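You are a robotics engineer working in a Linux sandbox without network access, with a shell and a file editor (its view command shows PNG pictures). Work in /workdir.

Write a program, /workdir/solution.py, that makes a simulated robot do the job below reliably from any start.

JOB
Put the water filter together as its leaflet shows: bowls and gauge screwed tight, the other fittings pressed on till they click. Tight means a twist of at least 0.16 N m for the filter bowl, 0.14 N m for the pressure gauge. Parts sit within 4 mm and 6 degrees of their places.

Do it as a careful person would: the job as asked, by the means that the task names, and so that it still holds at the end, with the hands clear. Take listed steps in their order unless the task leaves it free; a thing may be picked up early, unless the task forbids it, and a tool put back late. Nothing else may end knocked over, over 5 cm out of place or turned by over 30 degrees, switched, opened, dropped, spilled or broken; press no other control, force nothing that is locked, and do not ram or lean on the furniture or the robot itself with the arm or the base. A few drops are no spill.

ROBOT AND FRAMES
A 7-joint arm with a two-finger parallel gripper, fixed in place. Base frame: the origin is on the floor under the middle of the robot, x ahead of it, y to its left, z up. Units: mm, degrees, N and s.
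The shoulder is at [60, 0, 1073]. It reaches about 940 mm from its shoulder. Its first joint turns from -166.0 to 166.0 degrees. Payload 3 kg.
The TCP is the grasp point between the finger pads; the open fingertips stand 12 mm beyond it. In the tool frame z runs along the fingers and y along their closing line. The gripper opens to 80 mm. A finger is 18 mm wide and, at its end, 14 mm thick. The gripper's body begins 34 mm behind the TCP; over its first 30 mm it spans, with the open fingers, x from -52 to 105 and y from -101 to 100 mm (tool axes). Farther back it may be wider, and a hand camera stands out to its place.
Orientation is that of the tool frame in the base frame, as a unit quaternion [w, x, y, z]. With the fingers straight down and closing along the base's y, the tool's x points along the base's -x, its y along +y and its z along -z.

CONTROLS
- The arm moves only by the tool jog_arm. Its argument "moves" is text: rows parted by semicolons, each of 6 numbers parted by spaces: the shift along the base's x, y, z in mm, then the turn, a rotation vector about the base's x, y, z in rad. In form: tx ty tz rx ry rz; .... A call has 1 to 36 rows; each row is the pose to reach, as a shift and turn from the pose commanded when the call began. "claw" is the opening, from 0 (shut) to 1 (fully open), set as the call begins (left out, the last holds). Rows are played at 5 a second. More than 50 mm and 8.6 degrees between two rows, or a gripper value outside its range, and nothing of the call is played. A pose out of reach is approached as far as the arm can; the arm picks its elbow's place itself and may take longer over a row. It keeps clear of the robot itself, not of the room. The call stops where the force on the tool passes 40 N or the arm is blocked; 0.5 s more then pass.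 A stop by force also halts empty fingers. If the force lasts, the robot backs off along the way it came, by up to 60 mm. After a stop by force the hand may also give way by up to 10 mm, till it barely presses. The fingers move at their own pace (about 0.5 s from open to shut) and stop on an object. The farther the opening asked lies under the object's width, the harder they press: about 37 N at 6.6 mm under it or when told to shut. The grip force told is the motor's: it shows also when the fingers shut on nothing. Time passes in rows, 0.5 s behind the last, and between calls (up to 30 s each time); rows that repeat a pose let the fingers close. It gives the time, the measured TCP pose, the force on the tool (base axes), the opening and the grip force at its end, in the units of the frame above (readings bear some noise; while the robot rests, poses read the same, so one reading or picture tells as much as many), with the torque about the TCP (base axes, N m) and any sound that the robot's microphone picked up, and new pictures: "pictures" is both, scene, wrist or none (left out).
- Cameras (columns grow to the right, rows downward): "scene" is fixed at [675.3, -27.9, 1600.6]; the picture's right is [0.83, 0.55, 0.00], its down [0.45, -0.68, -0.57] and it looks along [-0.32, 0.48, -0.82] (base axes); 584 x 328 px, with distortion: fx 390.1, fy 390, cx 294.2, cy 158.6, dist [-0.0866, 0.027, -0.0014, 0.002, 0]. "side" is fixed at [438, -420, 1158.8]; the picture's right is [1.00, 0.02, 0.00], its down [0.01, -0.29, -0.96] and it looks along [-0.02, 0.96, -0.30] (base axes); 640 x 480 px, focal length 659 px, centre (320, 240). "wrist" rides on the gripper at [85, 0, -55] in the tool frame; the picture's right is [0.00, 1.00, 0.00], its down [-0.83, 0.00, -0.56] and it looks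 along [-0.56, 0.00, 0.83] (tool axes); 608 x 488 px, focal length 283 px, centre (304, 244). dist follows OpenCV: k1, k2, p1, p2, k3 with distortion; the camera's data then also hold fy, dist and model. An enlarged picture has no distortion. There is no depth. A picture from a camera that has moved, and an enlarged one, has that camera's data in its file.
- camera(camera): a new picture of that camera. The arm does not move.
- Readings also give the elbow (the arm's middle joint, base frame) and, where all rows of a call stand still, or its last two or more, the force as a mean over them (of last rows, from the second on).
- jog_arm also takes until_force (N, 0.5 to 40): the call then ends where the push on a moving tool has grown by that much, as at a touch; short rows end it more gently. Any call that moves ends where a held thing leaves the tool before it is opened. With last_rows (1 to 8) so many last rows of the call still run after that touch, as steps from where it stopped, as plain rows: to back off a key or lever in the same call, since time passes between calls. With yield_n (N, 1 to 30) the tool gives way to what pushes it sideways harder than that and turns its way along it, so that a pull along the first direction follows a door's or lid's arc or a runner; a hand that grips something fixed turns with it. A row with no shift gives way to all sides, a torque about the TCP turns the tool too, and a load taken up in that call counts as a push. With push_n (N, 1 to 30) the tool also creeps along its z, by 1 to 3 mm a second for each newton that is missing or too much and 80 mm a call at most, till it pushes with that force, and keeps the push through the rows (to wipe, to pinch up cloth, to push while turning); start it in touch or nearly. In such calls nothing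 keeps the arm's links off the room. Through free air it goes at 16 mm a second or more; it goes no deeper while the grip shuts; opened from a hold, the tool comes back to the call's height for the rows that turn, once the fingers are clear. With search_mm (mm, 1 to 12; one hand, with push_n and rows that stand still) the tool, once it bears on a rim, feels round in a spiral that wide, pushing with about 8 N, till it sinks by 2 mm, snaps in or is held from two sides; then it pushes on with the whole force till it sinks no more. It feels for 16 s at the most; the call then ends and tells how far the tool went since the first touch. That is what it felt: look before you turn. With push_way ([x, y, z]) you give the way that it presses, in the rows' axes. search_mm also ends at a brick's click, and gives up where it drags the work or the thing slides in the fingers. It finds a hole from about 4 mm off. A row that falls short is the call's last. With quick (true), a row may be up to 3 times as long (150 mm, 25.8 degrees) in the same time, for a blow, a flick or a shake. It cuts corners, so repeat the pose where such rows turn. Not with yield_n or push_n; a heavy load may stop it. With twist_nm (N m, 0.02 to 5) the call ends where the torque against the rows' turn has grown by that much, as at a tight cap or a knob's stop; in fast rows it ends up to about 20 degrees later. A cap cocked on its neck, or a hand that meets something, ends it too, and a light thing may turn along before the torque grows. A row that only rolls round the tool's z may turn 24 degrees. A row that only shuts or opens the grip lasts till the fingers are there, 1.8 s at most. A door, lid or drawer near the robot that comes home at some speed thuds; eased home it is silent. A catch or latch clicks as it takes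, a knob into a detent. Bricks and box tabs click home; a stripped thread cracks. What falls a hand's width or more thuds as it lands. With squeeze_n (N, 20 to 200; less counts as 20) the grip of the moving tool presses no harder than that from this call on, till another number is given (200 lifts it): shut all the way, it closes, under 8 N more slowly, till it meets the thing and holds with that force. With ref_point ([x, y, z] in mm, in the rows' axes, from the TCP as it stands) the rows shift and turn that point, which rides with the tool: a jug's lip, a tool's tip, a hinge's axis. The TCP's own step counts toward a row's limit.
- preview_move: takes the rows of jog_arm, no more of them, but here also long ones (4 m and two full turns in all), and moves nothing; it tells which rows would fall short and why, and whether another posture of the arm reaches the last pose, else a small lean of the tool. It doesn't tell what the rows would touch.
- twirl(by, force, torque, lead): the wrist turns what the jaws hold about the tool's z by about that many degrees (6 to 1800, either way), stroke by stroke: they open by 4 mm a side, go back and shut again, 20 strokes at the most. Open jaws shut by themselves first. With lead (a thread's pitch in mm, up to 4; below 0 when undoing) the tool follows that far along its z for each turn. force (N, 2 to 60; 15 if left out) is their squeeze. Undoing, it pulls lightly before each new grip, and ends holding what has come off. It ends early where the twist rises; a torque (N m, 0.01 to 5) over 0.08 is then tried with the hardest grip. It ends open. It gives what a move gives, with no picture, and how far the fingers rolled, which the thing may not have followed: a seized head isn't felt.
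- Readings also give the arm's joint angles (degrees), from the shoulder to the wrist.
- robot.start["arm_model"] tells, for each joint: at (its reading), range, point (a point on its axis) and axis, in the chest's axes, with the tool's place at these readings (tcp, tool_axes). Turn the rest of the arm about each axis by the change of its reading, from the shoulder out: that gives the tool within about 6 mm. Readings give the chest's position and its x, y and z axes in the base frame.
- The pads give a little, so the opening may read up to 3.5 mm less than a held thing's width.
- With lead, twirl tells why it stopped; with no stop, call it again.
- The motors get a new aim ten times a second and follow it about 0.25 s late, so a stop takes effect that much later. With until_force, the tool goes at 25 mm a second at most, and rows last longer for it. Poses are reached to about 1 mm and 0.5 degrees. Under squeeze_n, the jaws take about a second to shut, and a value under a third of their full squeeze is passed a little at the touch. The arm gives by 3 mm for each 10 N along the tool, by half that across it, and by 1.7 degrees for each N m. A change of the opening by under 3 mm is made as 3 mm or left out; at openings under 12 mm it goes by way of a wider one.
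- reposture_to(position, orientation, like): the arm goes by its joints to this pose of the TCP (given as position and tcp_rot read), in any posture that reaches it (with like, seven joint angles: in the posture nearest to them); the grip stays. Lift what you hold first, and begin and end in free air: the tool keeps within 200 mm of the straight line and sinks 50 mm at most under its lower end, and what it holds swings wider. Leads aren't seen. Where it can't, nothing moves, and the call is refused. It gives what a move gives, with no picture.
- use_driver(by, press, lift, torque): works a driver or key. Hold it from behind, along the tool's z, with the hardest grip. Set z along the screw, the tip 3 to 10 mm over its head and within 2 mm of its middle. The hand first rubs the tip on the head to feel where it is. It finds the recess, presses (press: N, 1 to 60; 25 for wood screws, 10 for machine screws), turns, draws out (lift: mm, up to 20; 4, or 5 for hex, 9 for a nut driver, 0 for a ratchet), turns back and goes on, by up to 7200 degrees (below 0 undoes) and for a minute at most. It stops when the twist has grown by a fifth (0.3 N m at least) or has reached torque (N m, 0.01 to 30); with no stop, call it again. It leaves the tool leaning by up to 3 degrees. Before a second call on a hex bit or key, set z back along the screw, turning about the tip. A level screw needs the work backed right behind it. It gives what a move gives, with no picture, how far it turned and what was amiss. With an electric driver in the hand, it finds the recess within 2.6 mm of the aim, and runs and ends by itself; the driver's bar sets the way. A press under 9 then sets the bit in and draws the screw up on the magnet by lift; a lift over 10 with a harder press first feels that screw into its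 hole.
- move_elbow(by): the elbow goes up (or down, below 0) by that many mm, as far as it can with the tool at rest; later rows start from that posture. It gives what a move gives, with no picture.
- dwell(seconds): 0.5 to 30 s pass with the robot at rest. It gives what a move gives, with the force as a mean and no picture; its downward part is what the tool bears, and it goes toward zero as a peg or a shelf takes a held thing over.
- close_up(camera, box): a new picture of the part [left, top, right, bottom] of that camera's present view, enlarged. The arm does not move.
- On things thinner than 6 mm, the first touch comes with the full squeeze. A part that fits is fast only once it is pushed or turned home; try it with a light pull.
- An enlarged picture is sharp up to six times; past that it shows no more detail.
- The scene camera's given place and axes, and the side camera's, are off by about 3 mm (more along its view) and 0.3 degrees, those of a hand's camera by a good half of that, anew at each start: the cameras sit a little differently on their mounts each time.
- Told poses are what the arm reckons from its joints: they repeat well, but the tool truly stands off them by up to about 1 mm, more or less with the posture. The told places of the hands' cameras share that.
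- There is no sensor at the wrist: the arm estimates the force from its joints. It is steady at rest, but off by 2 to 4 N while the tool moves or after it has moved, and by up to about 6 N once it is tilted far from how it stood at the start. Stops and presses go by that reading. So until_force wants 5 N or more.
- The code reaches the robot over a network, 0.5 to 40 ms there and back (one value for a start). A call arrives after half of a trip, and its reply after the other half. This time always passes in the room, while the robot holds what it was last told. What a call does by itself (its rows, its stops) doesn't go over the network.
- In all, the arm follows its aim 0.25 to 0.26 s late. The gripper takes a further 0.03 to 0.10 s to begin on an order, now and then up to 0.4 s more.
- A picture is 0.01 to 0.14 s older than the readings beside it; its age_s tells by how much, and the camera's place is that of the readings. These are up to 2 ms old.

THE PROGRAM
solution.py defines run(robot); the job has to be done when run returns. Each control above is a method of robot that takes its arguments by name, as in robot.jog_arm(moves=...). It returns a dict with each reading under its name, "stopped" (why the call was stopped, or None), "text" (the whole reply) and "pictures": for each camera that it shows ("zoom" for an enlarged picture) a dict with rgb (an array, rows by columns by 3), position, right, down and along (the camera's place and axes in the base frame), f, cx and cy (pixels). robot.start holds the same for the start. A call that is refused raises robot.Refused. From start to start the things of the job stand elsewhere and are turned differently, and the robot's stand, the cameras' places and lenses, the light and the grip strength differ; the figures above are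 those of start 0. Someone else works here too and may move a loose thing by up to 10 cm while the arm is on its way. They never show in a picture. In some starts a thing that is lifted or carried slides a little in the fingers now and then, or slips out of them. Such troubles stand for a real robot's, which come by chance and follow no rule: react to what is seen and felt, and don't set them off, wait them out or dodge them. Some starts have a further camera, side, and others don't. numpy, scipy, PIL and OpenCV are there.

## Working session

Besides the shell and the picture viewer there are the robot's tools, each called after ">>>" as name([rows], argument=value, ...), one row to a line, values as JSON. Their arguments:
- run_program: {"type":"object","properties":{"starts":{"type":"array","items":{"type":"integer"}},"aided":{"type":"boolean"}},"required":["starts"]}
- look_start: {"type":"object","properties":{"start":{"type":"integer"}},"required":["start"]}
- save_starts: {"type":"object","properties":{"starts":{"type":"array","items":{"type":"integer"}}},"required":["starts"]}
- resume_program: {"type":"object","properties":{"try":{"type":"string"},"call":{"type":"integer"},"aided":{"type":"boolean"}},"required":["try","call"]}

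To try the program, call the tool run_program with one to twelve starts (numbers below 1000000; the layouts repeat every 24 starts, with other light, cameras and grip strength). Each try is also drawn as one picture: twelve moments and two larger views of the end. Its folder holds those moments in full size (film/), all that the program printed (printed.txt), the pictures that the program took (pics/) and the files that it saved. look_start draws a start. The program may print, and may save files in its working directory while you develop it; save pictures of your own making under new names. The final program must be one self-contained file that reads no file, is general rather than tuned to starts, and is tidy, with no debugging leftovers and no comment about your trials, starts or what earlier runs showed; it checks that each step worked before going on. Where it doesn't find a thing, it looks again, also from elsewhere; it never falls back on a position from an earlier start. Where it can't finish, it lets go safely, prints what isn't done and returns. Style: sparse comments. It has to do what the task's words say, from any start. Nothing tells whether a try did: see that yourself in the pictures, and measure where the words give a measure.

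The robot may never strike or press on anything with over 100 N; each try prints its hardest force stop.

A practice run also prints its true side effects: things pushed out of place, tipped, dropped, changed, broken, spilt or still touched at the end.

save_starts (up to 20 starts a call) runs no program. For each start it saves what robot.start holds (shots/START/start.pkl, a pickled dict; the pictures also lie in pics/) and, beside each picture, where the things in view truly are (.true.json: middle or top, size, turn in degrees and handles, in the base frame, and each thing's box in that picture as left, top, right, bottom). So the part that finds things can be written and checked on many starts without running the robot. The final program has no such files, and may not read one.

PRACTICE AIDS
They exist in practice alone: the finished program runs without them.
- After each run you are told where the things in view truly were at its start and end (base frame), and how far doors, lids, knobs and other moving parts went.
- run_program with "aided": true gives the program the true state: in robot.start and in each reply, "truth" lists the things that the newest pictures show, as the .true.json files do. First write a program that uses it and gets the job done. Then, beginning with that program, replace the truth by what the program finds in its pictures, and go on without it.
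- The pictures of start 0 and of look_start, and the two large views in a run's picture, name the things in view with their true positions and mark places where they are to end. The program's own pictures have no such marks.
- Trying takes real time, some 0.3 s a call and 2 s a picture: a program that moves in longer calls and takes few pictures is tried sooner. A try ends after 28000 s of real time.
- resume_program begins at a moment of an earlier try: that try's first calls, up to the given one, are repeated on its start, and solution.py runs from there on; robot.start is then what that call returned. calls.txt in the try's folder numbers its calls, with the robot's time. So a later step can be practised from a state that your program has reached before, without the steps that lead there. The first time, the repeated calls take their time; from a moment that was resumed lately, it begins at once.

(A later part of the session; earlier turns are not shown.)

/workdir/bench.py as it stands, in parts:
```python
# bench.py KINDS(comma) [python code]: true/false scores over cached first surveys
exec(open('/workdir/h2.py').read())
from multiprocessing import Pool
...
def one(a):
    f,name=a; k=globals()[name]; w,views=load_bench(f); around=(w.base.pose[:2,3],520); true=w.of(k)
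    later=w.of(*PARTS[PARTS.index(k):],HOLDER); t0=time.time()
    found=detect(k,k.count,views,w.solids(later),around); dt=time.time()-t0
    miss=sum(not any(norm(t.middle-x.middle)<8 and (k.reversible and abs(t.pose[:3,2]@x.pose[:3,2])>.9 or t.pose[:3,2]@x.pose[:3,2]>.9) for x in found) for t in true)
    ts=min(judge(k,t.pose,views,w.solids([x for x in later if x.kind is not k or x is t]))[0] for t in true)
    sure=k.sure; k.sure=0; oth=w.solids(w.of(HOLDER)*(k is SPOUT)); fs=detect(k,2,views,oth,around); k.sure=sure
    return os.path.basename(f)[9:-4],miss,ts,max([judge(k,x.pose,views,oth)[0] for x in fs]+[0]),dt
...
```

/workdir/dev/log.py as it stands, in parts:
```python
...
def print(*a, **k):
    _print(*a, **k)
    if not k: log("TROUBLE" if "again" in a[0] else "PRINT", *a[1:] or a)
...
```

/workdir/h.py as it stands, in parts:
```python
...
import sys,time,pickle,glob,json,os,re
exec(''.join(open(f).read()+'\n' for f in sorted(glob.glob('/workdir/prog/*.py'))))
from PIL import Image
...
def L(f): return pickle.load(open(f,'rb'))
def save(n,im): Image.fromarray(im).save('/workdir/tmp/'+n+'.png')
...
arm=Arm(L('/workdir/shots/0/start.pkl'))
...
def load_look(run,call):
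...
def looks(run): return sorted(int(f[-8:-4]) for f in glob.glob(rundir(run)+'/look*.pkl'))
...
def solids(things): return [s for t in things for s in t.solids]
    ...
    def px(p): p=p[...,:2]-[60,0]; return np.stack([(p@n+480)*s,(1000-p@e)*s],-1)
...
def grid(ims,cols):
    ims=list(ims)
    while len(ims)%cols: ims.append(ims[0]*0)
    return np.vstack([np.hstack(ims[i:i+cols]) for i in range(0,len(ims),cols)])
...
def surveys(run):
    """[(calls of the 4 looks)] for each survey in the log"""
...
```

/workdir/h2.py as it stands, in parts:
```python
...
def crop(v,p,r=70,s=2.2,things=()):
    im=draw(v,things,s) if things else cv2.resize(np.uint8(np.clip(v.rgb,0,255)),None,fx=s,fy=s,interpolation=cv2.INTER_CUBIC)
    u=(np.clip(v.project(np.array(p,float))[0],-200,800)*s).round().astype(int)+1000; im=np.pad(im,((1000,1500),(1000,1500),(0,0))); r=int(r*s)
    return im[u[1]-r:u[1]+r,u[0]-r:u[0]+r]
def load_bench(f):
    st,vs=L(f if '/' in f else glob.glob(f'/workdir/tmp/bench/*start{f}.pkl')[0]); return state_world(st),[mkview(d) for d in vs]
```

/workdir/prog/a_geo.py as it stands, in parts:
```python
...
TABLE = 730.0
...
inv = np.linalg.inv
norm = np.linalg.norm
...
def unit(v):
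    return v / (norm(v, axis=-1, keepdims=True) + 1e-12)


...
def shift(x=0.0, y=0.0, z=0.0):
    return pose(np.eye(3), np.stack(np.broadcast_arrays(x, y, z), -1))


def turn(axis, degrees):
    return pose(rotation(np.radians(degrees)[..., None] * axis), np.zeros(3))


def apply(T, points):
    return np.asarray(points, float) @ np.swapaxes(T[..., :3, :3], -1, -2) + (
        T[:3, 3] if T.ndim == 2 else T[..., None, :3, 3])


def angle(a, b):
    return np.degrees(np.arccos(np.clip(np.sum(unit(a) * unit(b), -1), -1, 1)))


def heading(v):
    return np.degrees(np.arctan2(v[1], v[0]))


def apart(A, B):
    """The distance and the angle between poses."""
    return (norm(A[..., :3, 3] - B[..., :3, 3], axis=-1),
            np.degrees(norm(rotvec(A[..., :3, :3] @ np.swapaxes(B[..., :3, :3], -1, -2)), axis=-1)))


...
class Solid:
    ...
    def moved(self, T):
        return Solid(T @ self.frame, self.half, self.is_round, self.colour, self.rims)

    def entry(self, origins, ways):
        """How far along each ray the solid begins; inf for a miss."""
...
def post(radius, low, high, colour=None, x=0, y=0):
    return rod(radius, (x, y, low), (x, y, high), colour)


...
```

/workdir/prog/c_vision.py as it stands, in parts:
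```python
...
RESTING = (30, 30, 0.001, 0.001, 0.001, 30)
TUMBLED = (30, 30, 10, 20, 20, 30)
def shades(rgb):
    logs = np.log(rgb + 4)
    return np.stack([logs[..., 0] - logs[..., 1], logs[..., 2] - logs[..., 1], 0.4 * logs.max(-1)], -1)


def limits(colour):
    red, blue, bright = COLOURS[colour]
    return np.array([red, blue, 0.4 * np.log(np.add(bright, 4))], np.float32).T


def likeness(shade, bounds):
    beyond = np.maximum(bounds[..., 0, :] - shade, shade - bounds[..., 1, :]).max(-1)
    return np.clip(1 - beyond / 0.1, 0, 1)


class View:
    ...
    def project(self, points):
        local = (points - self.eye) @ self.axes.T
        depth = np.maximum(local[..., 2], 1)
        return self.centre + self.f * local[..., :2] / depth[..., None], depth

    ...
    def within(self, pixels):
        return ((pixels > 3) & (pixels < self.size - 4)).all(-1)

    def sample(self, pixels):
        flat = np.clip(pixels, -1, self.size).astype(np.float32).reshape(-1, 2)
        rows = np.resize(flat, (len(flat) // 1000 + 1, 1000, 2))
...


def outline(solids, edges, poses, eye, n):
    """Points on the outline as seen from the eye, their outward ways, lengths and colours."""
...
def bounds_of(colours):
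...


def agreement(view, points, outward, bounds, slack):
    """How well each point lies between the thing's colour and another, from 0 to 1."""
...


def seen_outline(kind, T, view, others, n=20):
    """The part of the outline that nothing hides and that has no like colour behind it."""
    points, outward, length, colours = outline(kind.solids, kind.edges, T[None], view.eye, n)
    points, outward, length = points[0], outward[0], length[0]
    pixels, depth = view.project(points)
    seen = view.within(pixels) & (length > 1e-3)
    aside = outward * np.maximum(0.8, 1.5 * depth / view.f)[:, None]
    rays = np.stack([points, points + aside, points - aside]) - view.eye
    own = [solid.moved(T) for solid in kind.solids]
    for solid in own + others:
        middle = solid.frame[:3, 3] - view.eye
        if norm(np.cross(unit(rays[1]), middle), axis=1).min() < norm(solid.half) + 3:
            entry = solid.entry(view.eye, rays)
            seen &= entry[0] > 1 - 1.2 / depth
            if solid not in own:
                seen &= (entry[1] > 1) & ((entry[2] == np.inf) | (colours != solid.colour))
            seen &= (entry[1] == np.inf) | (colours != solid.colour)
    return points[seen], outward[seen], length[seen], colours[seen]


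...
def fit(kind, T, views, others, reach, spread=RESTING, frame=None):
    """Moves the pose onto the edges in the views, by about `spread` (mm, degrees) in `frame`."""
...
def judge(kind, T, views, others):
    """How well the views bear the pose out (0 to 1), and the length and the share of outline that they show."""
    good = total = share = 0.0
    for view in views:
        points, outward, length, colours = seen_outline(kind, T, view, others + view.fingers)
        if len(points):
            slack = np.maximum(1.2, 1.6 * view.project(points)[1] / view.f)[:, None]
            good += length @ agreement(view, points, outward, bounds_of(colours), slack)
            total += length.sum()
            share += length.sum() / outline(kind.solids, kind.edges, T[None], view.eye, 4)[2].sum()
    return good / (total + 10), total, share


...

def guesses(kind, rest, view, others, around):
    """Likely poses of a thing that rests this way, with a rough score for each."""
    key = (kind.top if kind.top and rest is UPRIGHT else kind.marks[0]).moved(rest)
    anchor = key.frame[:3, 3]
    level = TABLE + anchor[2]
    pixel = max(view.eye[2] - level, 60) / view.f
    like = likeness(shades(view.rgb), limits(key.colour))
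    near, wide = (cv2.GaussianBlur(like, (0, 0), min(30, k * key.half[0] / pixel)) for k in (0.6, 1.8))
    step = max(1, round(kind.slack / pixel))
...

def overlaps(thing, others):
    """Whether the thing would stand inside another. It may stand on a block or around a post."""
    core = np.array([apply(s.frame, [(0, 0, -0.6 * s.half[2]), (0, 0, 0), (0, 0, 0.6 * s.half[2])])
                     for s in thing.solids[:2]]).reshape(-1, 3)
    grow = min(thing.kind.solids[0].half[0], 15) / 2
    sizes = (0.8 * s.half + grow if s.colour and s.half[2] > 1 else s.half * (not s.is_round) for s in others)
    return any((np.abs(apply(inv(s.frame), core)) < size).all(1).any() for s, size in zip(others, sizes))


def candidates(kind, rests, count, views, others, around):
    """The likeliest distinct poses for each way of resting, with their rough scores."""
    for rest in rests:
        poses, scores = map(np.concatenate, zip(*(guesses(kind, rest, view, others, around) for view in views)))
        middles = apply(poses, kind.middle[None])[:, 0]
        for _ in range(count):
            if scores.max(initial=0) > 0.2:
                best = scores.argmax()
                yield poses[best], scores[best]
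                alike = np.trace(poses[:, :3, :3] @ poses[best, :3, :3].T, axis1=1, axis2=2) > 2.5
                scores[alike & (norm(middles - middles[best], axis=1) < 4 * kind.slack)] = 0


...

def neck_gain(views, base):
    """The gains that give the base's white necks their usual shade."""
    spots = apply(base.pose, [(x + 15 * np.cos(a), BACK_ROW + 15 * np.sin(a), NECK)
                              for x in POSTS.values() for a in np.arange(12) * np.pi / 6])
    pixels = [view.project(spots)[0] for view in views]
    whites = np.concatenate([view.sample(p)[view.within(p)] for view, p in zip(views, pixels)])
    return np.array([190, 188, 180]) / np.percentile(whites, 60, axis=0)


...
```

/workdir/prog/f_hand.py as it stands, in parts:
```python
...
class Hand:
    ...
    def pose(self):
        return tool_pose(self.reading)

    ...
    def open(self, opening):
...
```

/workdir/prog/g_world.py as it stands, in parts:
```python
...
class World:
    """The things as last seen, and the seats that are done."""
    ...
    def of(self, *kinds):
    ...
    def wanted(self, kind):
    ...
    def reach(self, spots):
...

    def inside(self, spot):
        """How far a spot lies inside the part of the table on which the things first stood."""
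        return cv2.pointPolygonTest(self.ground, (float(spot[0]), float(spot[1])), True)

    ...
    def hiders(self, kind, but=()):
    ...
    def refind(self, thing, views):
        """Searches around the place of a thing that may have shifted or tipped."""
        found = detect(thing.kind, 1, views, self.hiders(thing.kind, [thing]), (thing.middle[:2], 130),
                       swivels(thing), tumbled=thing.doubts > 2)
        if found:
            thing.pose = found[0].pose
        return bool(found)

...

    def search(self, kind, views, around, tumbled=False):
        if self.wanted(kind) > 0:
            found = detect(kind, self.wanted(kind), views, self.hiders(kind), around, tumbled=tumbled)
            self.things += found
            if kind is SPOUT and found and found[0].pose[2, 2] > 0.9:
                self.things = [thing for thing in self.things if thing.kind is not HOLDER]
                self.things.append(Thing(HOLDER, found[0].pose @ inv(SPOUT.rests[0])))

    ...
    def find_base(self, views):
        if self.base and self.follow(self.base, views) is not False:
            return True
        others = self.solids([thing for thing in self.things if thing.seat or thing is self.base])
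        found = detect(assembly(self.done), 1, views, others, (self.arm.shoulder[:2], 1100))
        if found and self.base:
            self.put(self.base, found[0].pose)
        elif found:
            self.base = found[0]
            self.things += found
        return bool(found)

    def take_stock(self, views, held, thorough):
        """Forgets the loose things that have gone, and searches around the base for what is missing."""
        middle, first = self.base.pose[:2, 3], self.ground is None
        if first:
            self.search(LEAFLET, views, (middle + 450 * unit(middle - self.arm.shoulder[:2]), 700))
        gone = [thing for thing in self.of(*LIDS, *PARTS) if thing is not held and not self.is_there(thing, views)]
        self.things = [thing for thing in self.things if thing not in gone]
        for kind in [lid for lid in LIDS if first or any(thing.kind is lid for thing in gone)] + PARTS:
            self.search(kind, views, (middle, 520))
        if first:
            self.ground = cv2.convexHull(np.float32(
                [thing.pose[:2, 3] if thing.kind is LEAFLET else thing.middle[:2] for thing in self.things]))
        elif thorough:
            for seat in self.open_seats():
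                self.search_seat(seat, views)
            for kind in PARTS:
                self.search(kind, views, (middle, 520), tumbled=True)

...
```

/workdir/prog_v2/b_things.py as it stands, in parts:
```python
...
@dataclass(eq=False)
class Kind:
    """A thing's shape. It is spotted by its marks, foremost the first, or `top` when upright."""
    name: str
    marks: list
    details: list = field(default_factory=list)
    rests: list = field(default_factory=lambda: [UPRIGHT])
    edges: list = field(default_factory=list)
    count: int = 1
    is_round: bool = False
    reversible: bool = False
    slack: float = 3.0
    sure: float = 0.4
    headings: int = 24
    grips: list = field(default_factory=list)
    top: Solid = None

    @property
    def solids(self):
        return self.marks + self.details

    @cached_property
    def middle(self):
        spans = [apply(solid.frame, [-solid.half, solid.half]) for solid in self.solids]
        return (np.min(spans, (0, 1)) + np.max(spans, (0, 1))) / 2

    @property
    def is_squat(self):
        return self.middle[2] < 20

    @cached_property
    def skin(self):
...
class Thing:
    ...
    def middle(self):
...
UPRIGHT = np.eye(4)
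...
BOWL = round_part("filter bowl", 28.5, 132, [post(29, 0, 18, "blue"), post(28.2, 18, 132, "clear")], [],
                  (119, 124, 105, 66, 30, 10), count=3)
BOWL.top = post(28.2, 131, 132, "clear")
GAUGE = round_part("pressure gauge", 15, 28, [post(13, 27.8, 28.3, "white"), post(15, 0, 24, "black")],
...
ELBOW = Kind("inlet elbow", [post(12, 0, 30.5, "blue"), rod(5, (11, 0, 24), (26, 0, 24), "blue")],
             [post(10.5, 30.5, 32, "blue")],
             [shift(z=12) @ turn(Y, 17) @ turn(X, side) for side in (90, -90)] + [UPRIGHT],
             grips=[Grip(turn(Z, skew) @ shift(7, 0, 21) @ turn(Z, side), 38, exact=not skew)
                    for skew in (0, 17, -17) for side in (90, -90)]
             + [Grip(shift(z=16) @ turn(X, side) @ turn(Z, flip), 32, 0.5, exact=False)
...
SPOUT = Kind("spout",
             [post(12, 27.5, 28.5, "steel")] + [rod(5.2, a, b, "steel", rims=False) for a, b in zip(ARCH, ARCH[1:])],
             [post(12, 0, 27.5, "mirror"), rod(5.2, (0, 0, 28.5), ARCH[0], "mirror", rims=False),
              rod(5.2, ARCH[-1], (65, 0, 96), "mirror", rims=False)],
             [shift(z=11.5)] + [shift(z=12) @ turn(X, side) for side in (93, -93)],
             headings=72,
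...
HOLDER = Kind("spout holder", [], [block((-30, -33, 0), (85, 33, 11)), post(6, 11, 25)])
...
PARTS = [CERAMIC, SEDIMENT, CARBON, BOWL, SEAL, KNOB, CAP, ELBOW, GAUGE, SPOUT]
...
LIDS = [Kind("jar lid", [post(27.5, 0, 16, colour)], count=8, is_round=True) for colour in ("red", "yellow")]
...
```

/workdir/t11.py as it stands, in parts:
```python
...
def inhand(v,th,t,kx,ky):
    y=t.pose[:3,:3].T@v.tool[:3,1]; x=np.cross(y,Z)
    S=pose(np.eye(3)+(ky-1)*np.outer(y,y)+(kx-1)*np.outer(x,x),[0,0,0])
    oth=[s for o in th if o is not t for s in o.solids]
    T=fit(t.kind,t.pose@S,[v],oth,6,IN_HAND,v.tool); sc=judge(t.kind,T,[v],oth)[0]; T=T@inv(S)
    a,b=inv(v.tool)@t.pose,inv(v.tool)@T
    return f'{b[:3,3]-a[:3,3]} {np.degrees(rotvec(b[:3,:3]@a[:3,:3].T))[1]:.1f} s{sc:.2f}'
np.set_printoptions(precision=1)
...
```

View /workdir/tmp/a.png

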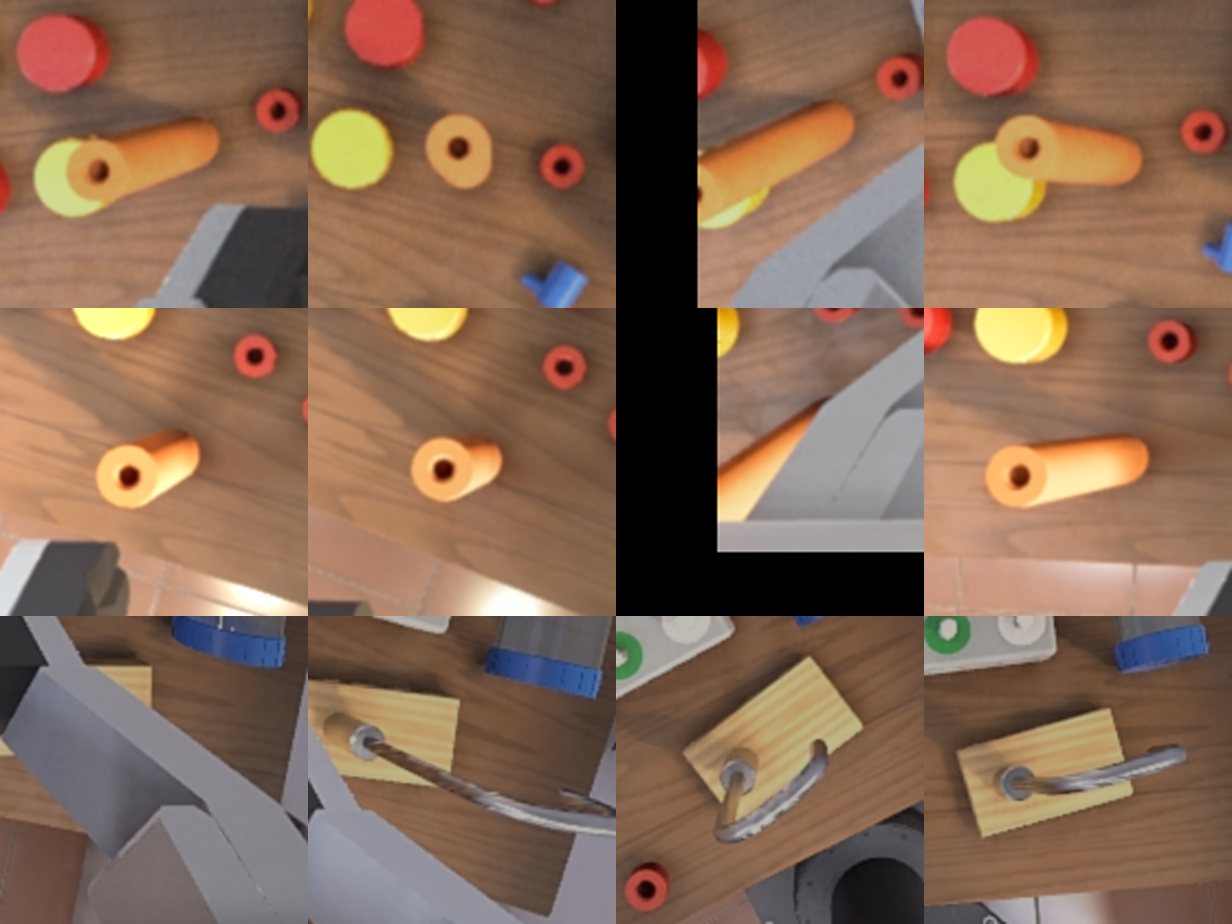

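```bash
cd /workdir && cat tmp/bench0.txt | tail -n +9; cp -r prog prog_v3; cat > tmp/a.py <<'EOF'
exec(open('/workdir/h2.py').read())
for s,k in [('60',SPOUT),('52',BOWL),('76',BOWL),('75',BOWL)]:
    w,views=load_bench(s); later=w.of(*PARTS[PARTS.index(k):],HOLDER); oth=w.solids(later); around=(w.base.pose[:2,3],520)
    print(s,[ (np.round(judge(k,t.pose,views,oth),2).tolist(),round(t.pose[2,2])) for t in w.of(k)])
    for r in k.rests:
        if not any(abs(t.pose[2,2]-r[2,2])<.1 for t in w.of(k)): continue
        out=[]
        for T,sc in candidates(k,[r],10,views,oth,around):
            th=Thing(k,T); i=int(np.argmin([norm(t.middle-th.middle) for t in w.of(k)])); t=w.of(k)[i]
            d=norm(t.middle-th.middle)
            if d<40:
                F=fit(k,T,views,oth,6); F2=fit(k,F,views,oth,6)
                out.append(f'{sc:.2f}:t{i} d{d:.0f} a{angle(T[:3,2 if k.is_round else 0],t.pose[:3,2 if k.is_round else 0]):.0f}>'+'>'.join(f'{norm(Thing(k,X_).middle-t.middle):.0f}({judge(k,X_,views,oth)[0]:.2f})' for X_ in (F,F2)))
            else: out.append(f'{sc:.2f}')
        print('  ',' | '.join(out))
EOF
OMP_NUM_THREADS=1 python3 tmp/a.py
```

```text
60 [([0.73, 941.83, 2.49], 1)]
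   0.75 | 0.65 | 0.60 | 0.57 | 0.57 | 0.56 | 0.55 | 0.55 | 0.54 | 0.54
52 [([0.85, 1728.01, 3.4], 0), ([0.9, 1738.97, 3.47], 0), ([0.67, 1330.71, 2.67], 0)]
   0.75:t0 d2 a5>0(0.84)>0(0.84) | 0.69:t1 d5 a6>0(0.91)>0(0.90) | 0.53:t0 d18 a20>17(0.35)>14(0.41) | 0.49:t1 d8 a9>2(0.64)>0(0.90) | 0.49 | 0.48:t0 d24 a5>27(0.45)>27(0.44) | 0.48 | 0.48:t2 d3 a7>0(0.67)>0(0.67) | 0.47:t0 d12 a20>9(0.32)>6(0.46) | 0.47:t0 d13 a5>10(0.51)>0(0.84)
76 [([0.9, 1732.78, 3.41], 0), ([0.86, 1741.38, 3.47], 0), ([0.6, 1315.44, 2.64], 0)]
   0.76:t0 d2 a4>1(0.89)>1(0.89) | 0.70:t1 d4 a6>0(0.86)>0(0.86) | 0.53:t0 d15 a19>12(0.42)>7(0.57) | 0.52:t0 d25 a4>26(0.46)>27(0.45) | 0.51 | 0.50 | 0.50:t0 d11 a4>9(0.52)>1(0.89) | 0.50:t2 d12 a7>11(0.40)>10(0.43) | 0.49:t0 d12 a26>11(0.34)>9(0.41) | 0.48
75 [([0.95, 1481.16, 2.96], 0), ([0.72, 1412.44, 2.83], 0), ([0.4, 1210.2, 2.65], 1)]
   0.35 | 0.35:t2 d1 a0>0(0.40)>0(0.40) | 0.33 | 0.32 | 0.31 | 0.31 | 0.30 | 0.29 | 0.29 | 0.28
   0.96:t0 d2 a1>0(0.95)>0(0.95) | 0.82:t1 d1 a3>0(0.73)>0(0.72) | 0.53:t0 d16 a1>18(0.47)>18(0.47) | 0.51:t0 d15 a1>12(0.53)>11(0.55) | 0.49:t1 d18 a3>18(0.42)>18(0.42) | 0.48:t1 d21 a3>19(0.33)>18(0.33) | 0.45:t0 d14 a1>13(0.35)>13(0.36) | 0.45:t0 d10 a1>5(0.46)>0(0.95) | 0.44 | 0.41:t1 d13 a3>9(0.31)>4(0.53)
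```

```bash
cd /workdir && cat tmp/bench0.txt | tail -n +9; cat > tmp/a.py <<'EOF'
exec(open('/workdir/h2.py').read())
def rough(kind,poses,view,n):
    points, outward, length, colours = outline(kind.marks, kind.edges, poses, view.eye, n)
    good = agreement(view, points, outward, bounds_of(colours), kind.slack)
    shown = length * view.within(view.project(points)[0])
    return (good * shown).sum(1) / np.maximum(shown.sum(1), 0.6 * length.sum(1))
for s in ['60','95','67','70','79','54']:
    k=SPOUT
    w,views=load_bench(s); later=w.of(SPOUT,HOLDER); oth=w.solids(later); around=(w.base.pose[:2,3],520); t=w.of(k)[0]; o=[]
    for v in views:
        P,S=guesses(k,k.rests[0],v,oth,around); d=norm(apply(P,k.middle[None])[:,0]-t.middle,axis=1); i=np.nonzero(d<8)[0]
        o.append(f'{rough(k,t.pose[None],v,2)[0]:.2f}/{rough(k,t.pose[None],v,8)[0]:.2f} got {S[i].max() if len(i) else 0:.2f} top {S.max():.2f}')
    print(s,' | '.join(o))
EOF
OMP_NUM_THREADS=1 python3 tmp/a.py
```

```text
60 0.07/0.07 got 0.00 top 0.56 | 0.86/0.81 got 0.00 top 0.60 | 0.91/0.85 got 0.00 top 0.75 | 0.90/0.85 got 0.00 top 0.56
95 0.06/0.05 got 0.00 top 0.57 | 0.02/0.03 got 0.00 top 0.58 | 0.82/0.77 got 0.76 top 0.76 | 0.34/0.31 got 0.00 top 0.61
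67 0.10/0.10 got 0.00 top 0.58 | 0.38/0.31 got 0.00 top 0.63 | 0.81/0.75 got 0.77 top 0.77 | 0.71/0.64 got 0.63 top 0.63
70 0.62/0.54 got 0.00 top 0.59 | 0.56/0.49 got 0.52 top 0.61 | 0.83/0.78 got 0.80 top 0.80 | 0.74/0.70 got 0.70 top 0.70
79 0.59/0.52 got 0.55 top 0.68 | 0.56/0.52 got 0.52 top 0.63 | 0.84/0.79 got 0.78 top 0.78 | 0.80/0.75 got 0.78 top 0.78
54 0.82/0.79 got 0.80 top 0.80 | 0.58/0.53 got 0.56 top 0.67 | 0.97/0.92 got 0.92 top 0.92 | 0.94/0.88 got 0.90 top 0.90
```

```bash
cd /workdir && cat tmp/bench0.txt | tail -n +9; cat > tmp/a.py <<'EOF'
exec(open('/workdir/h2.py').read())
def rank(kind,rest,view,others,around,T):
    key = (kind.top if kind.top and rest is UPRIGHT else kind.marks[0]).moved(rest)
    anchor = key.frame[:3, 3]; level = TABLE + anchor[2]
    pixel = max(view.eye[2] - level, 60) / view.f
    like = likeness(shades(view.rgb), limits(key.colour))
    near, wide = (cv2.GaussianBlur(like, (0, 0), min(30, k * key.half[0] / pixel)) for k in (0.6, 1.8))
    step = max(1, round(kind.slack / pixel))
    pixels = np.argwhere(near[::step, ::step] > 0.015)[:, ::-1] * step
    rays = view.rays(pixels)
    distance = (level - view.eye[2]) / np.minimum(rays[:, 2], -1e-3)
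    spots = view.eye + rays * distance[:, None]
    free = norm(spots[:, :2] - around[0], axis=1) < around[1]
    r=norm(spots[:,:2]-arm.shoulder[:2],axis=1); ring=(r>250)&(r<950)
    for solid in others + view.fingers:
        if solid.colour != "clear":
            free[free] = solid.entry(view.eye, rays[free]) > distance[free] + 8
    so=(near - 0.8 * wide); u=view.project(apply(T@inv(rest),anchor))[0].round().astype(int)
    if not view.within(u): return '-'
    val=so[u[1],u[0]]; a=so[pixels[:,1],pixels[:,0]]
    return f'{val:.2f}:{(a[free]>val).sum()}/{(a[free&ring]>val).sum()}'
for s in ['60','95','67','70','79','54','51','84','88']:
    k=SPOUT
    w,views=load_bench(s); later=w.of(SPOUT,HOLDER); oth=w.solids(later); around=(w.base.pose[:2,3],520); t=w.of(k)[0]
    print(s,[rank(k,k.rests[0],v,oth,around,t.pose) for v in views])
EOF
OMP_NUM_THREADS=1 python3 tmp/a.py
```

```text
ELBOW 6.5s miss ['49', '57', '70'] | true 57:0.51 70:0.58 80:0.68 49:0.76 med 0.91 | false 80:0.02 85:0.02 78:0.02 68:0.01 med 0.00
60 ['0.29:4080/4042', '0.42:1304/1205', '0.39:2247/2162', '0.38:2787/2624']
95 ['0.27:5795/5110', '0.32:4386/3946', '0.53:118/103', '0.48:450/432']
67 ['0.29:5396/5100', '0.41:1606/1557', '0.54:24/24', '0.49:178/153']
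70 ['0.38:2030/1844', '0.56:61/50', '0.46:496/496', '0.52:111/111']
79 ['0.45:692/628', '0.53:113/91', '0.51:160/160', '0.54:49/49']
54 ['0.60:16/16', '0.61:21/21', '0.53:120/120', '0.52:111/91']
51 ['0.46:437/389', '0.62:9/9', '0.58:2/2', '0.54:42/42']
84 ['-0.18:18571/17505', '0.48:397/374', '0.43:1369/1280', '0.49:334/293']
88 ['0.37:2773/2604', '0.37:2806/2716', '0.44:873/873', '0.48:436/411']
```

```bash
cd /workdir && cat tmp/bench0.txt | tail -n +10; cat > tmp/a.py <<'EOF'
exec(open('/workdir/h2.py').read())
ims=[]; out=[]
for d in sorted(glob.glob('runs/03[057]*')+glob.glob('runs/028*')):
    run=os.path.basename(d); seen=[]
    for cs in surveys(run)[1:]:
        s=L(d+f'/look{cs[-1]:04d}.pkl'); tr=[t for t in s['truth'] or [] if 'bowl' in t['name'] and t['tilt']<10 and t['centre'][2]<800]
        if not tr or any(norm(np.subtract(tr[0]['centre'],c))<10 for c in seen): continue
        seen.append(tr[0]['centre'])
        Ls=[load_look(run,c) for c in cs]; views=[l[0] for l in Ls]; w=Ls[-1][1]
        T=shift(*tr[0]['centre'][:2],TABLE); oth=w.solids([t for t in w.of(BOWL) if norm(t.middle[:2]-T[:2,3])<25]); T=fit(BOWL,T,views,oth,4)
        sc=judge(BOWL,T,views,oth)[0]; out.append((sc,run,cs[-1],views,T,oth))
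out.sort(key=lambda e:e[0]); print([(round(float(e[0]),2),e[1][9:]) for e in out])
pickle.dump([(e[1],e[2],e[4]) for e in out],open('tmp/upright.pkl','wb'))
for e in out[:3]: ims+=[crop(v,e[4][:3,3]+[0,0,60],60,2.5) for v in e[3]]
save('a',grid(ims,4))
EOF
rm -f tmp/a.png; OMP_NUM_THREADS=1 python3 tmp/a.py
```

```text
[(0.4, '75'), (0.42, '67'), (0.45, '88'), (0.46, '80'), (0.49, '72'), (0.53, '67'), (0.56, '68'), (0.56, '50'), (0.57, '93'), (0.58, '83'), (0.59, '68'), (0.62, '63'), (0.67, '73'), (0.67, '89')]
```

View /workdir/tmp/a.png

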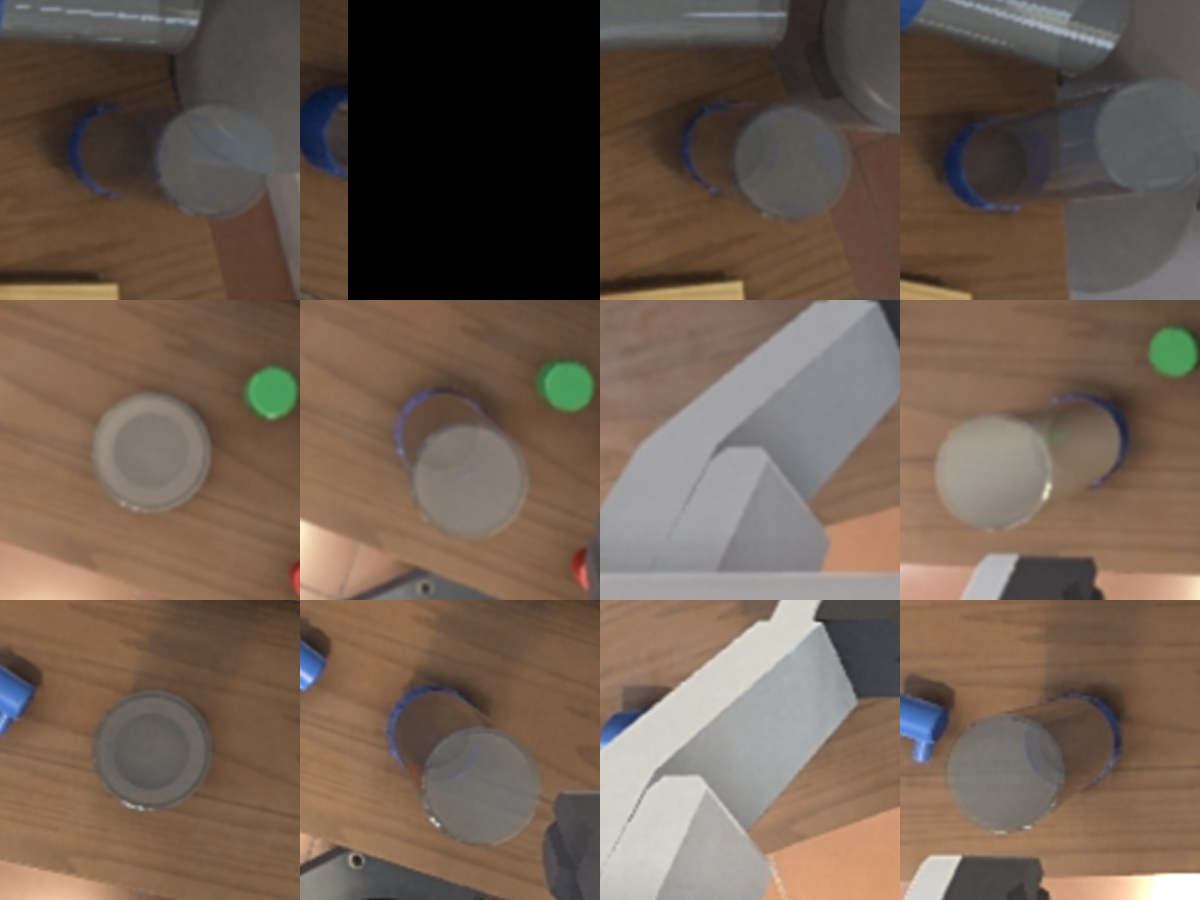

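```bash
cd /workdir && python3 - <<'EOF'
import re
def sub(f,a,b,n=1):
    s=open(f).read(); assert s.count(a)>=1,(f,a); 
    if n==1: assert s.count(a)==1,(f,a,s.count(a))
    open(f,'w').write(s.replace(a,b))
B,C,G='prog/b_things.py','prog/c_vision.py','prog/g_world.py'
import glob
A='prog/a_geo.py'
for f in (A,B):
    s=open(f).read()
    if 'class Kind' in s: KF=f
sub(KF,'''"""A thing's shape. It is spotted by its marks, foremost the first, or `top` when upright."""''','''"""A thing's shape. It is spotted by its marks, foremost the first, or by `upright` ones if it has such."""''')
sub(KF,"    top: Solid = None\n","    upright: list = None\n")
sub(KF,'''    @cached_property
    def middle(self):
        spans''','''    def looks(self, T):
        """The marks and the details as they show in this pose."""
        return (self.upright, []) if self.upright and T[2, 2] > 0.9 else (self.marks, self.details)

    @cached_property
    def middle(self):
        spans''')
sub(B,'BOWL.top = post(28.2, 131, 132, "clear")','BOWL.upright = [post(28.2, 131, 132, "clear"), BOWL.marks[0], post(28.2, 18, 131)]')
sub(C,'''    points, outward, length, colours = outline(kind.solids, kind.edges, T[None], view.eye, n)
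    points, outward, length = points[0]''','''    solids = sum(kind.looks(T), [])
    points, outward, length, colours = outline(solids, kind.edges, T[None], view.eye, n)
    points, outward, length = points[0]''')
sub(C,"own = [solid.moved(T) for solid in kind.solids]","own = [solid.moved(T) for solid in solids]")
sub(C,"share += length.sum() / outline(kind.solids, kind.edges, T[None], view.eye, 4)[2].sum()","share += length.sum() / outline(sum(kind.looks(T), []), kind.edges, T[None], view.eye, 4)[2].sum()")
s=open(C).read()
i,j=s.index('def guesses('),s.index('def overlaps(')
s=s[:i]+'''def rough_scores(kind, poses, view, n):
    """How well the view shows the marks in each pose, by n points on each piece of outline."""
    scores = []
    for batch in np.array_split(poses, len(poses) // 4000 + 1):
        points, outward, length, colours = outline(kind.looks(poses[0])[0], kind.edges, batch, view.eye, n)
        good = agreement(view, points, outward, bounds_of(colours), kind.slack)
        shown = length * view.within(view.project(points)[0])
        scores.append((good * shown).sum(1) / np.maximum(shown.sum(1), 0.6 * length.sum(1)))
    return np.concatenate(scores)


def guesses(kind, rest, view, others, region):
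    """Likely poses of a thing that rests this way, from the patches of its colour."""
    marks = kind.looks(rest)[0]
    anchor = apply(rest, marks[0].frame[:3, 3])
    level = TABLE + anchor[2]
    pixel = max(view.eye[2] - level, 60) / view.f
    like = likeness(shades(view.rgb), limits(marks[0].colour))
    near, wide = (cv2.GaussianBlur(like, (0, 0), min(30, k * marks[0].half[0] / pixel)) for k in (0.6, 1.8))
    stands_out = near - 0.8 * wide
    step = max(1, round(kind.slack / pixel))
    pixels = np.argwhere(near[::step, ::step] > 0.015)[:, ::-1] * step
    pixels = pixels[np.argsort(-stands_out[pixels[:, 1], pixels[:, 0]])]
    rays = view.rays(pixels)
    distance = (level - view.eye[2]) / np.minimum(rays[:, 2], -1e-3)
    spots = view.eye + rays * distance[:, None]
    free = region(spots[:, :2])
    for solid in others + view.fingers:
        if solid.colour != "clear":
            free[free] = solid.entry(view.eye, rays[free]) > distance[free] + 8
    count = 1 if kind.is_round and abs(rest[2, 2]) > 0.9 else kind.headings
    spots = spots[free][:max(8000, 30000 // count)]
    turned = turn(Z, np.arange(count) * 360 / count) @ shift(*-anchor) @ rest
    alike = apply(turned, [mark.frame[:3, 3] for mark in marks if mark.colour == marks[0].colour])
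    pixels = np.clip(view.project(spots[:, None, None] + alike)[0].round(), 0, view.size - 1).astype(int)
    merit = stands_out[pixels[..., 1], pixels[..., 0]].mean(-1)
    spot, way = np.unravel_index(np.argsort(-merit, None)[:max(30000, 1000 * count // len(alike[0]))], merit.shape)
    poses = shift(*spots[spot].T) @ turned[way]
    for n, keep in ((2, 1500), (8, 300)):
        if len(poses):
            poses = poses[np.argsort(-rough_scores(kind, poses, view, n))[:keep]]
    return poses


'''+s[j:]
i,j=s.index('def candidates('),s.index('def neck_gain(')
s=s[:i]+'''def candidates(kind, rests, count, views, others, region):
    """The likeliest distinct poses for each way of resting, with their rough scores in the two best views."""
    for rest in rests:
        poses = np.concatenate([guesses(kind, rest, view, others, region) for view in views])
        if not len(poses):
            continue
        scores = np.sort([rough_scores(kind, poses, view, 8) for view in views], 0)[-2:].mean(0)
        middles = apply(poses, kind.middle[None])[:, 0]
        for _ in range(count):
            if scores.max() > 0.15:
                best = scores.argmax()
                yield poses[best], scores[best]
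                alike = np.trace(poses[:, :3, :3] @ poses[best, :3, :3].T, axis1=1, axis2=2) > 2.5
                scores[alike & (norm(middles - middles[best], axis=1) < 4 * kind.slack)] = 0


def detect(kind, count, views, others, region, hints=(), tumbled=False):
    """Up to `count` things of a kind that the views show in a region of the table, the surest first."""
    starts = [(T, RESTING) for T in hints]
    starts += [(T, RESTING) for T, _ in candidates(kind, kind.rests, count + 3, views, others, region)]
    if tumbled:
        odd = sorted(candidates(kind, kind.tumbles, 2, views, others, region), key=lambda entry: -entry[1])
        starts += [(T, TUMBLED) for T, _ in odd[:40]]
    rated = []
    for start, spread in starts:
        T = fit(kind, start, views, others, 2 * kind.slack, spread)
        if max(apart(T, start)) > 2:
            T = fit(kind, T, views, others, 2 * kind.slack, spread)
        score, length, _ = judge(kind, T, views, others)
        score -= 0.12 * (spread is TUMBLED)
        if score > kind.sure and apply(T, kind.skin)[:, 2].min() > TABLE - 4:
            rated.append(((score - 0.35) * length, Thing(kind, T)))
    found = []
    for _, thing in sorted(rated, key=lambda entry: -entry[0]):
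        if len(found) < count and not overlaps(thing, others + [s for t in found for s in t.solids]):
            found.append(thing)
    return found


'''+s[j:]
open(C,'w').write(s)
sub(G,'''    def inside(self, spot):''','''    def around(self, middle, radius, reach=950):
        """The test for spots that lie in a circle and no farther from the shoulder than `reach`."""
        return lambda spots: (norm(spots - middle, axis=1) < radius) & (self.reach(spots).clip(250, reach) == self.reach(spots))

    def inside(self, spot):''')
sub(G,"(thing.middle[:2], 130),","self.around(thing.middle[:2], 130),")
sub(G,'''    def search(self, kind, views, around, tumbled=False):
        if self.wanted(kind) > 0:
            found = detect(kind, self.wanted(kind), views, self.hiders(kind), around, tumbled=tumbled)''','''    def search(self, kind, views, region, tumbled=False):
        found = True
        while found and self.wanted(kind) > 0:
            found = detect(kind, self.wanted(kind), views, self.hiders(kind), region, tumbled=tumbled)''')
sub(G,"(self.arm.shoulder[:2], 1100))","self.around(self.arm.shoulder[:2], 1100))")
sub(G,"(middle + 450 * unit(middle - self.arm.shoulder[:2]), 700))","self.around(middle + 450 * unit(middle - self.arm.shoulder[:2]), 700, np.inf))")
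sub(G,'''        for kind in [lid for lid in LIDS if first or any(thing.kind is lid for thing in gone)] + PARTS:
            self.search(kind, views, (middle, 520))''','''        for kind in [lid for lid in LIDS if first or any(thing.kind is lid for thing in gone)] + PARTS:
            self.search(kind, views, self.around(middle, 520))''')
sub(G,"self.search(kind, views, (middle, 520), tumbled=True)","self.search(kind, views, self.around(middle, 520), tumbled=True)")
s=open('bench.py').read()
s=s.replace("around=(w.base.pose[:2,3],520)","around=w.around(w.base.pose[:2,3],520)")
s=s.replace("found=detect(k,k.count,views,w.solids(later),around); dt","w2=World(arm); w2.things=[t for t in w.things if t not in later]; w2.search(k,views,around); found=w2.of(k); dt")
open('bench.py','w').write(s)
EOF
cat tmp/bench0.txt | tail -n +10; pgrep -f bench.py; export OMP_NUM_THREADS=1; timeout 570 python3 bench.py BOWL
```

```text
9472
9725
9726
BOWL 10.7s miss [] | true 51:0.45 75:0.48 63:0.57 79:0.57 med 0.67 | false 52:0.23 80:0.18 57:0.15 63:0.13 med 0.00
```

```bash
cd /workdir && cat > tmp/a.py <<'EOF'
exec(open('/workdir/h2.py').read())
sets=[]
for run,c,T in L('tmp/upright.pkl'):
    cs=[x for x in surveys(run) if c in x][0]; Ls=[load_look(run,c) for c in cs]; w=Ls[-1][1]
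    sets.append((run[9:],[l[0] for l in Ls],T,w.solids([t for t in w.of(BOWL) if norm(t.middle[:2]-T[:2,3])<25])))
w,views=load_bench('51'); t=[t for t in w.of(BOWL) if t.pose[2,2]>.9][0]; sets.append(('51',views,t.pose,w.solids([t])))
for name,views,T,oth in sets:
    T=fit(BOWL,T,views,oth,4); D={'clear':[],'blue':[]}
    for v in views:
        P,o,l,c=seen_outline(BOWL,T,v,oth+v.fingers)
        if not len(P): continue
        sl=np.maximum(1.2,1.6*v.project(P)[1]/v.f)[:,None]
        i,ou=(shades(v.sample(v.project(P+sd*sl*o)[0])) for sd in (-1,1)); b=bounds_of(c)
        for k in D: D[k].append(np.c_[i,likeness(i,b),likeness(ou,b),np.minimum(1,norm(i-ou,axis=1)/.16),l][c==k])
    print(name,f'{judge(BOWL,T,views,oth)[0]:.2f}',' | '.join(f'{k} '+' '.join(f'{x:.2f}' for x in np.concatenate(D[k]).mean(0)[[0,1,3,4,5]])+f' len {np.concatenate(D[k])[:,6].sum():.0f}' for k in D))
EOF
OMP_NUM_THREADS=1 python3 tmp/a.py;  cat tmp/bench0.txt | tail -n +10
```

```text
75 0.43 clear 0.04 -0.02 0.87 0.62 0.71 len 497 | blue 0.03 0.24 0.22 0.00 0.97 len 379
67 0.53 clear 0.10 -0.11 0.81 0.07 0.92 len 501 | blue 0.16 0.06 0.00 0.00 0.74 len 191
88 0.63 clear 0.09 -0.07 0.92 0.03 1.00 len 457 | blue 0.12 0.08 0.01 0.00 0.88 len 193
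80 0.63 clear 0.09 -0.06 0.90 0.08 0.99 len 491 | blue 0.13 0.13 0.00 0.00 0.86 len 191
72 0.63 clear 0.07 -0.04 0.99 0.28 0.84 len 462 | blue 0.12 0.09 0.07 0.00 0.67 len 162
67 0.61 clear 0.05 0.00 0.98 0.49 0.81 len 499 | blue -0.02 0.30 0.26 0.00 0.98 len 401
68 0.65 clear 0.07 -0.04 0.97 0.21 0.93 len 547 | blue 0.08 0.14 0.02 0.00 0.98 len 196
50 0.68 clear 0.08 -0.06 0.93 0.18 0.92 len 509 | blue 0.07 0.17 0.12 0.00 0.75 len 196
93 0.70 clear 0.08 -0.02 0.98 0.15 0.95 len 511 | blue 0.10 0.16 0.06 0.00 0.77 len 192
83 0.66 clear 0.08 -0.01 0.90 0.19 0.93 len 558 | blue 0.15 0.14 0.07 0.00 0.90 len 175
68 0.67 clear 0.08 -0.06 0.90 0.23 0.92 len 562 | blue 0.04 0.21 0.11 0.00 0.91 len 172
63 0.59 clear 0.00 0.03 1.00 0.69 0.71 len 492 | blue -0.07 0.35 0.34 0.00 0.96 len 393
73 0.59 clear 0.00 0.05 0.99 0.66 0.80 len 414 | blue -0.04 0.33 0.27 0.00 0.99 len 398
89 0.72 clear 0.09 -0.12 0.74 0.15 0.88 len 550 | blue -0.01 0.23 0.26 0.00 0.95 len 168
51 0.47 clear 0.00 0.05 0.99 0.78 0.60 len 489 | blue -0.05 0.35 0.25 0.00 0.97 len 382
GAUGE 11.3s miss [] | true 59:0.56 51:0.56 57:0.57 90:0.58 med 0.68 | false 52:0.52 49:0.51 70:0.46 85:0.43 med 0.24
```

```bash
cd /workdir && cat > sub.py <<'EOF'
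import glob
def sub(a,b,n=1):
    fs=[f for f in sorted(glob.glob('/workdir/prog/*.py')) if a in open(f).read()]
    assert len(fs)==1,(a,fs); s=open(fs[0]).read(); assert s.count(a)==n,(a,s.count(a)); open(fs[0],'w').write(s.replace(a,b))
EOF
python3 - <<'EOF'
from sub import sub
sub('BOWL.marks[0], post(28.2, 18, 131)]','post(29, 0, 18, "bluish"), post(28.2, 18, 131)]')
sub('''    "black": ((-0.12''','''    "bluish": ((-1.2, 0.2), (0.12, 1.3), (30, 999)),
    "black": ((-0.12''')
sub('"orange": ((0.4, 0.72)','"orange": ((0.32, 0.72)')
sub("rated.append(((score - 0.35) * length,","rated.append(((score - kind.sure + 0.05) * length,")
EOF
export OMP_NUM_THREADS=1; (python3 bench.py CERAMIC,BOWL,SPOUT,ELBOW,GAUGE,CARBON,SEDIMENT,SEAL,CAP,KNOB > tmp/bench1.txt 2>&1 &) ; sleep 578; cat tmp/bench1.txt
```

```text
CERAMIC 2.4s miss [] | true 85:0.66 51:0.67 84:0.68 67:0.69 med 0.91 | false 89:0.55 54:0.49 77:0.45 60:0.45 med 0.14
BOWL 6.9s miss [] | true 79:0.57 60:0.59 90:0.60 51:0.61 med 0.68 | false 76:0.31 52:0.30 93:0.22 58:0.22 med 0.07
```

```bash
cd /workdir && sleep 578; tail -n +3 tmp/bench1.txt
```

```text
(no output)
```

```bash
cd /workdir && sleep 578; tail -n +4 tmp/bench1.txt
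```

```text
ELBOW 6.8s miss ['49', '57', '70'] | true 57:0.51 70:0.58 80:0.68 49:0.76 med 0.91 | false 93:0.01 63:0.00 60:0.00 84:0.00 med 0.00
GAUGE 7.6s miss [] | true 59:0.56 51:0.56 57:0.57 90:0.58 med 0.68 | false 85:0.43 60:0.37 72:0.34 52:0.32 med 0.24
```

```bash
cd /workdir && sed -n 3p tmp/bench1.txt; cat > tmp/a.py <<'EOF'
exec(open('/workdir/h2.py').read())
ims=[]
for s in ['49','57','70']:
    k=ELBOW; w,views=load_bench(s); t=w.of(k)[0]; oth=w.solids([t]); f=detect(k,1,views,oth,w.around(w.base.pose[:2,3],520))[0]
    print(s,np.round(judge(k,t.pose,views,oth),2).tolist(),np.round(judge(k,f.pose,views,oth),2).tolist(),apart(t.pose,f.pose),heading(t.pose[:2,0]).round(),heading(f.pose[:2,0]).round(),f.pose[2,2].round(1))
    ims+=[crop(v,t.middle,25,6,[f]) for v in views]
save('a',grid(ims,4))
EOF
rm -f tmp/a.png; OMP_NUM_THREADS=1 python3 tmp/a.py
```

```text
SPOUT 23.8s miss ['49', '55', '67', '75', '83'] | true 95:0.61 67:0.62 70:0.62 79:0.64 med 0.68 | false 54:0.46 51:0.41 78:0.38 93:0.37 med 0.32
49 [0.76, 488.12, 2.42] [0.94, 485.73, 2.41] (np.float64(31.10192741433814), np.float64(179.92153454594916)) 80.0 80.0 -0.0
57 [0.51, 548.37, 2.62] [0.84, 485.68, 2.35] (np.float64(27.66441634337557), np.float64(116.39074711864494)) 82.0 -34.0 -0.0
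70 [0.58, 549.51, 2.65] [0.92, 528.65, 2.56] (np.float64(37.6226976575222), np.float64(161.89425935831733)) -164.0 -99.0 -0.0
```

```bash
cd /workdir && cat > tmp/a.py <<'EOF'
exec(open('/workdir/h2.py').read())
for s in ['49','55','67','75','83','60']:
    k=SPOUT
    w,views=load_bench(s); later=w.of(SPOUT,HOLDER); oth=w.solids(later); around=w.around(w.base.pose[:2,3],520); t=w.of(k)[0]; o=[]
    for v in views:
        P=guesses(k,k.rests[0],v,oth,around); S=rough_scores(k,P,v,8); d=norm(apply(P,k.middle[None])[:,0]-t.middle,axis=1); i=np.nonzero(d<8)[0]
        o.append(f'{rough_scores(k,t.pose[None],v,8)[0]:.2f} got {S[i].max() if len(i) else 0:.2f} top {S.max():.2f}')
    print(s,' | '.join(o))
EOF
OMP_NUM_THREADS=1 python3 tmp/a.py
```

```text
49 0.10 got 0.00 top 0.40 | 0.60 got 0.00 top 0.57 | 0.85 got 0.00 top 0.60 | 0.82 got 0.00 top 0.47
55 0.73 got 0.00 top 0.38 | 0.57 got 0.00 top 0.44 | 0.85 got 0.00 top 0.39 | 0.73 got 0.00 top 0.62
67 0.10 got 0.00 top 0.58 | 0.31 got 0.00 top 0.58 | 0.75 got 0.00 top 0.55 | 0.64 got 0.00 top 0.55
75 0.63 got 0.00 top 0.38 | 0.52 got 0.00 top 0.53 | 0.77 got 0.00 top 0.38 | 0.89 got 0.00 top 0.43
83 0.30 got 0.00 top 0.50 | 0.39 got 0.00 top 0.38 | 0.72 got 0.00 top 0.37 | 0.84 got 0.00 top 0.61
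60 0.07 got 0.00 top 0.54 | 0.81 got 0.83 top 0.83 | 0.85 got 0.84 top 0.84 | 0.85 got 0.86 top 0.86
```

```bash
cd /workdir && cat > tmp/a.py <<'EOF'
exec(open('/workdir/h2.py').read())
kind=SPOUT; rest=kind.rests[0]; R={}
for f in sorted(glob.glob('tmp/bench/*.pkl'))[::2]+['60']:
    w,views=load_bench(f); later=w.of(SPOUT,HOLDER); others=w.solids(later); region=w.around(w.base.pose[:2,3],520); t=w.of(kind)[0]; r={}
    for view in views[1:]:
        marks = kind.marks; anchor = apply(rest, marks[0].frame[:3, 3]); level = TABLE + anchor[2]
        pixel = max(view.eye[2] - level, 60) / view.f
        like = likeness(shades(view.rgb), limits(marks[0].colour))
        near, wide = (cv2.GaussianBlur(like, (0, 0), min(30, k * marks[0].half[0] / pixel)) for k in (0.6, 1.8))
        so = near - 0.8 * wide; step = max(1, round(kind.slack / pixel))
        pixels = np.argwhere(near[::step, ::step] > 0.015)[:, ::-1] * step
        pixels = pixels[np.argsort(-so[pixels[:, 1], pixels[:, 0]])]
        rays = view.rays(pixels); distance = (level - view.eye[2]) / np.minimum(rays[:, 2], -1e-3)
        spots = view.eye + rays * distance[:, None]; free = region(spots[:, :2])
        for solid in others + view.fingers:
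            if solid.colour != "clear": free[free] = solid.entry(view.eye, rays[free]) > distance[free] + 8
        spots = spots[free][:8000]; count=72
        turned = turn(Z, np.arange(count) * 360 / count) @ shift(*-anchor) @ rest
        alike = apply(turned, [mark.frame[:3, 3] for mark in marks])
        P=spots[:, None, None] + alike; px = np.clip(view.project(P)[0].round(), 0, view.size - 1).astype(int); M=so[px[...,1],px[...,0]]
        good=norm(P-apply(t.pose,[m.frame[:3,3] for m in marks]),axis=-1).max(-1)<4
        for name,m in dict(anchor=M[...,0],mean=M.mean(-1),both=M[...,0]+M.mean(-1),both3=3*M[...,0]+M.mean(-1),min=M.min(-1),clip=M[...,0]+np.minimum(M,.1).mean(-1),clip2=M[...,0]+3*np.minimum(M,.05).mean(-1)).items():
            r.setdefault(name,[]).append((m>m[good].max()).sum() if good.any() else 999999)
    for n,x in r.items(): R.setdefault(n,[]).append(min(x))
for n,x in R.items(): print(n,(np.sort(x)[::-1][:9]//1000).tolist())
EOF
OMP_NUM_THREADS=1 python3 tmp/a.py; tail -n +6 tmp/bench1.txt
```

```text
anchor [84, 9, 9, 3, 3, 2, 1, 1, 1]
mean [40, 38, 35, 19, 18, 17, 15, 13, 11]
both [18, 10, 8, 7, 7, 5, 5, 3, 2]
both3 [30, 9, 4, 2, 2, 2, 2, 2, 1]
min [231, 208, 65, 46, 43, 29, 29, 26, 25]
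clip [30, 5, 4, 1, 1, 0, 0, 0, 0]
clip2 [23, 4, 3, 1, 0, 0, 0, 0, 0]
CARBON 5.3s miss [] | true 67:0.54 75:0.55 57:0.63 52:0.65 med 0.79 | false 78:0.36 63:0.35 55:0.33 72:0.32 med 0.24
```

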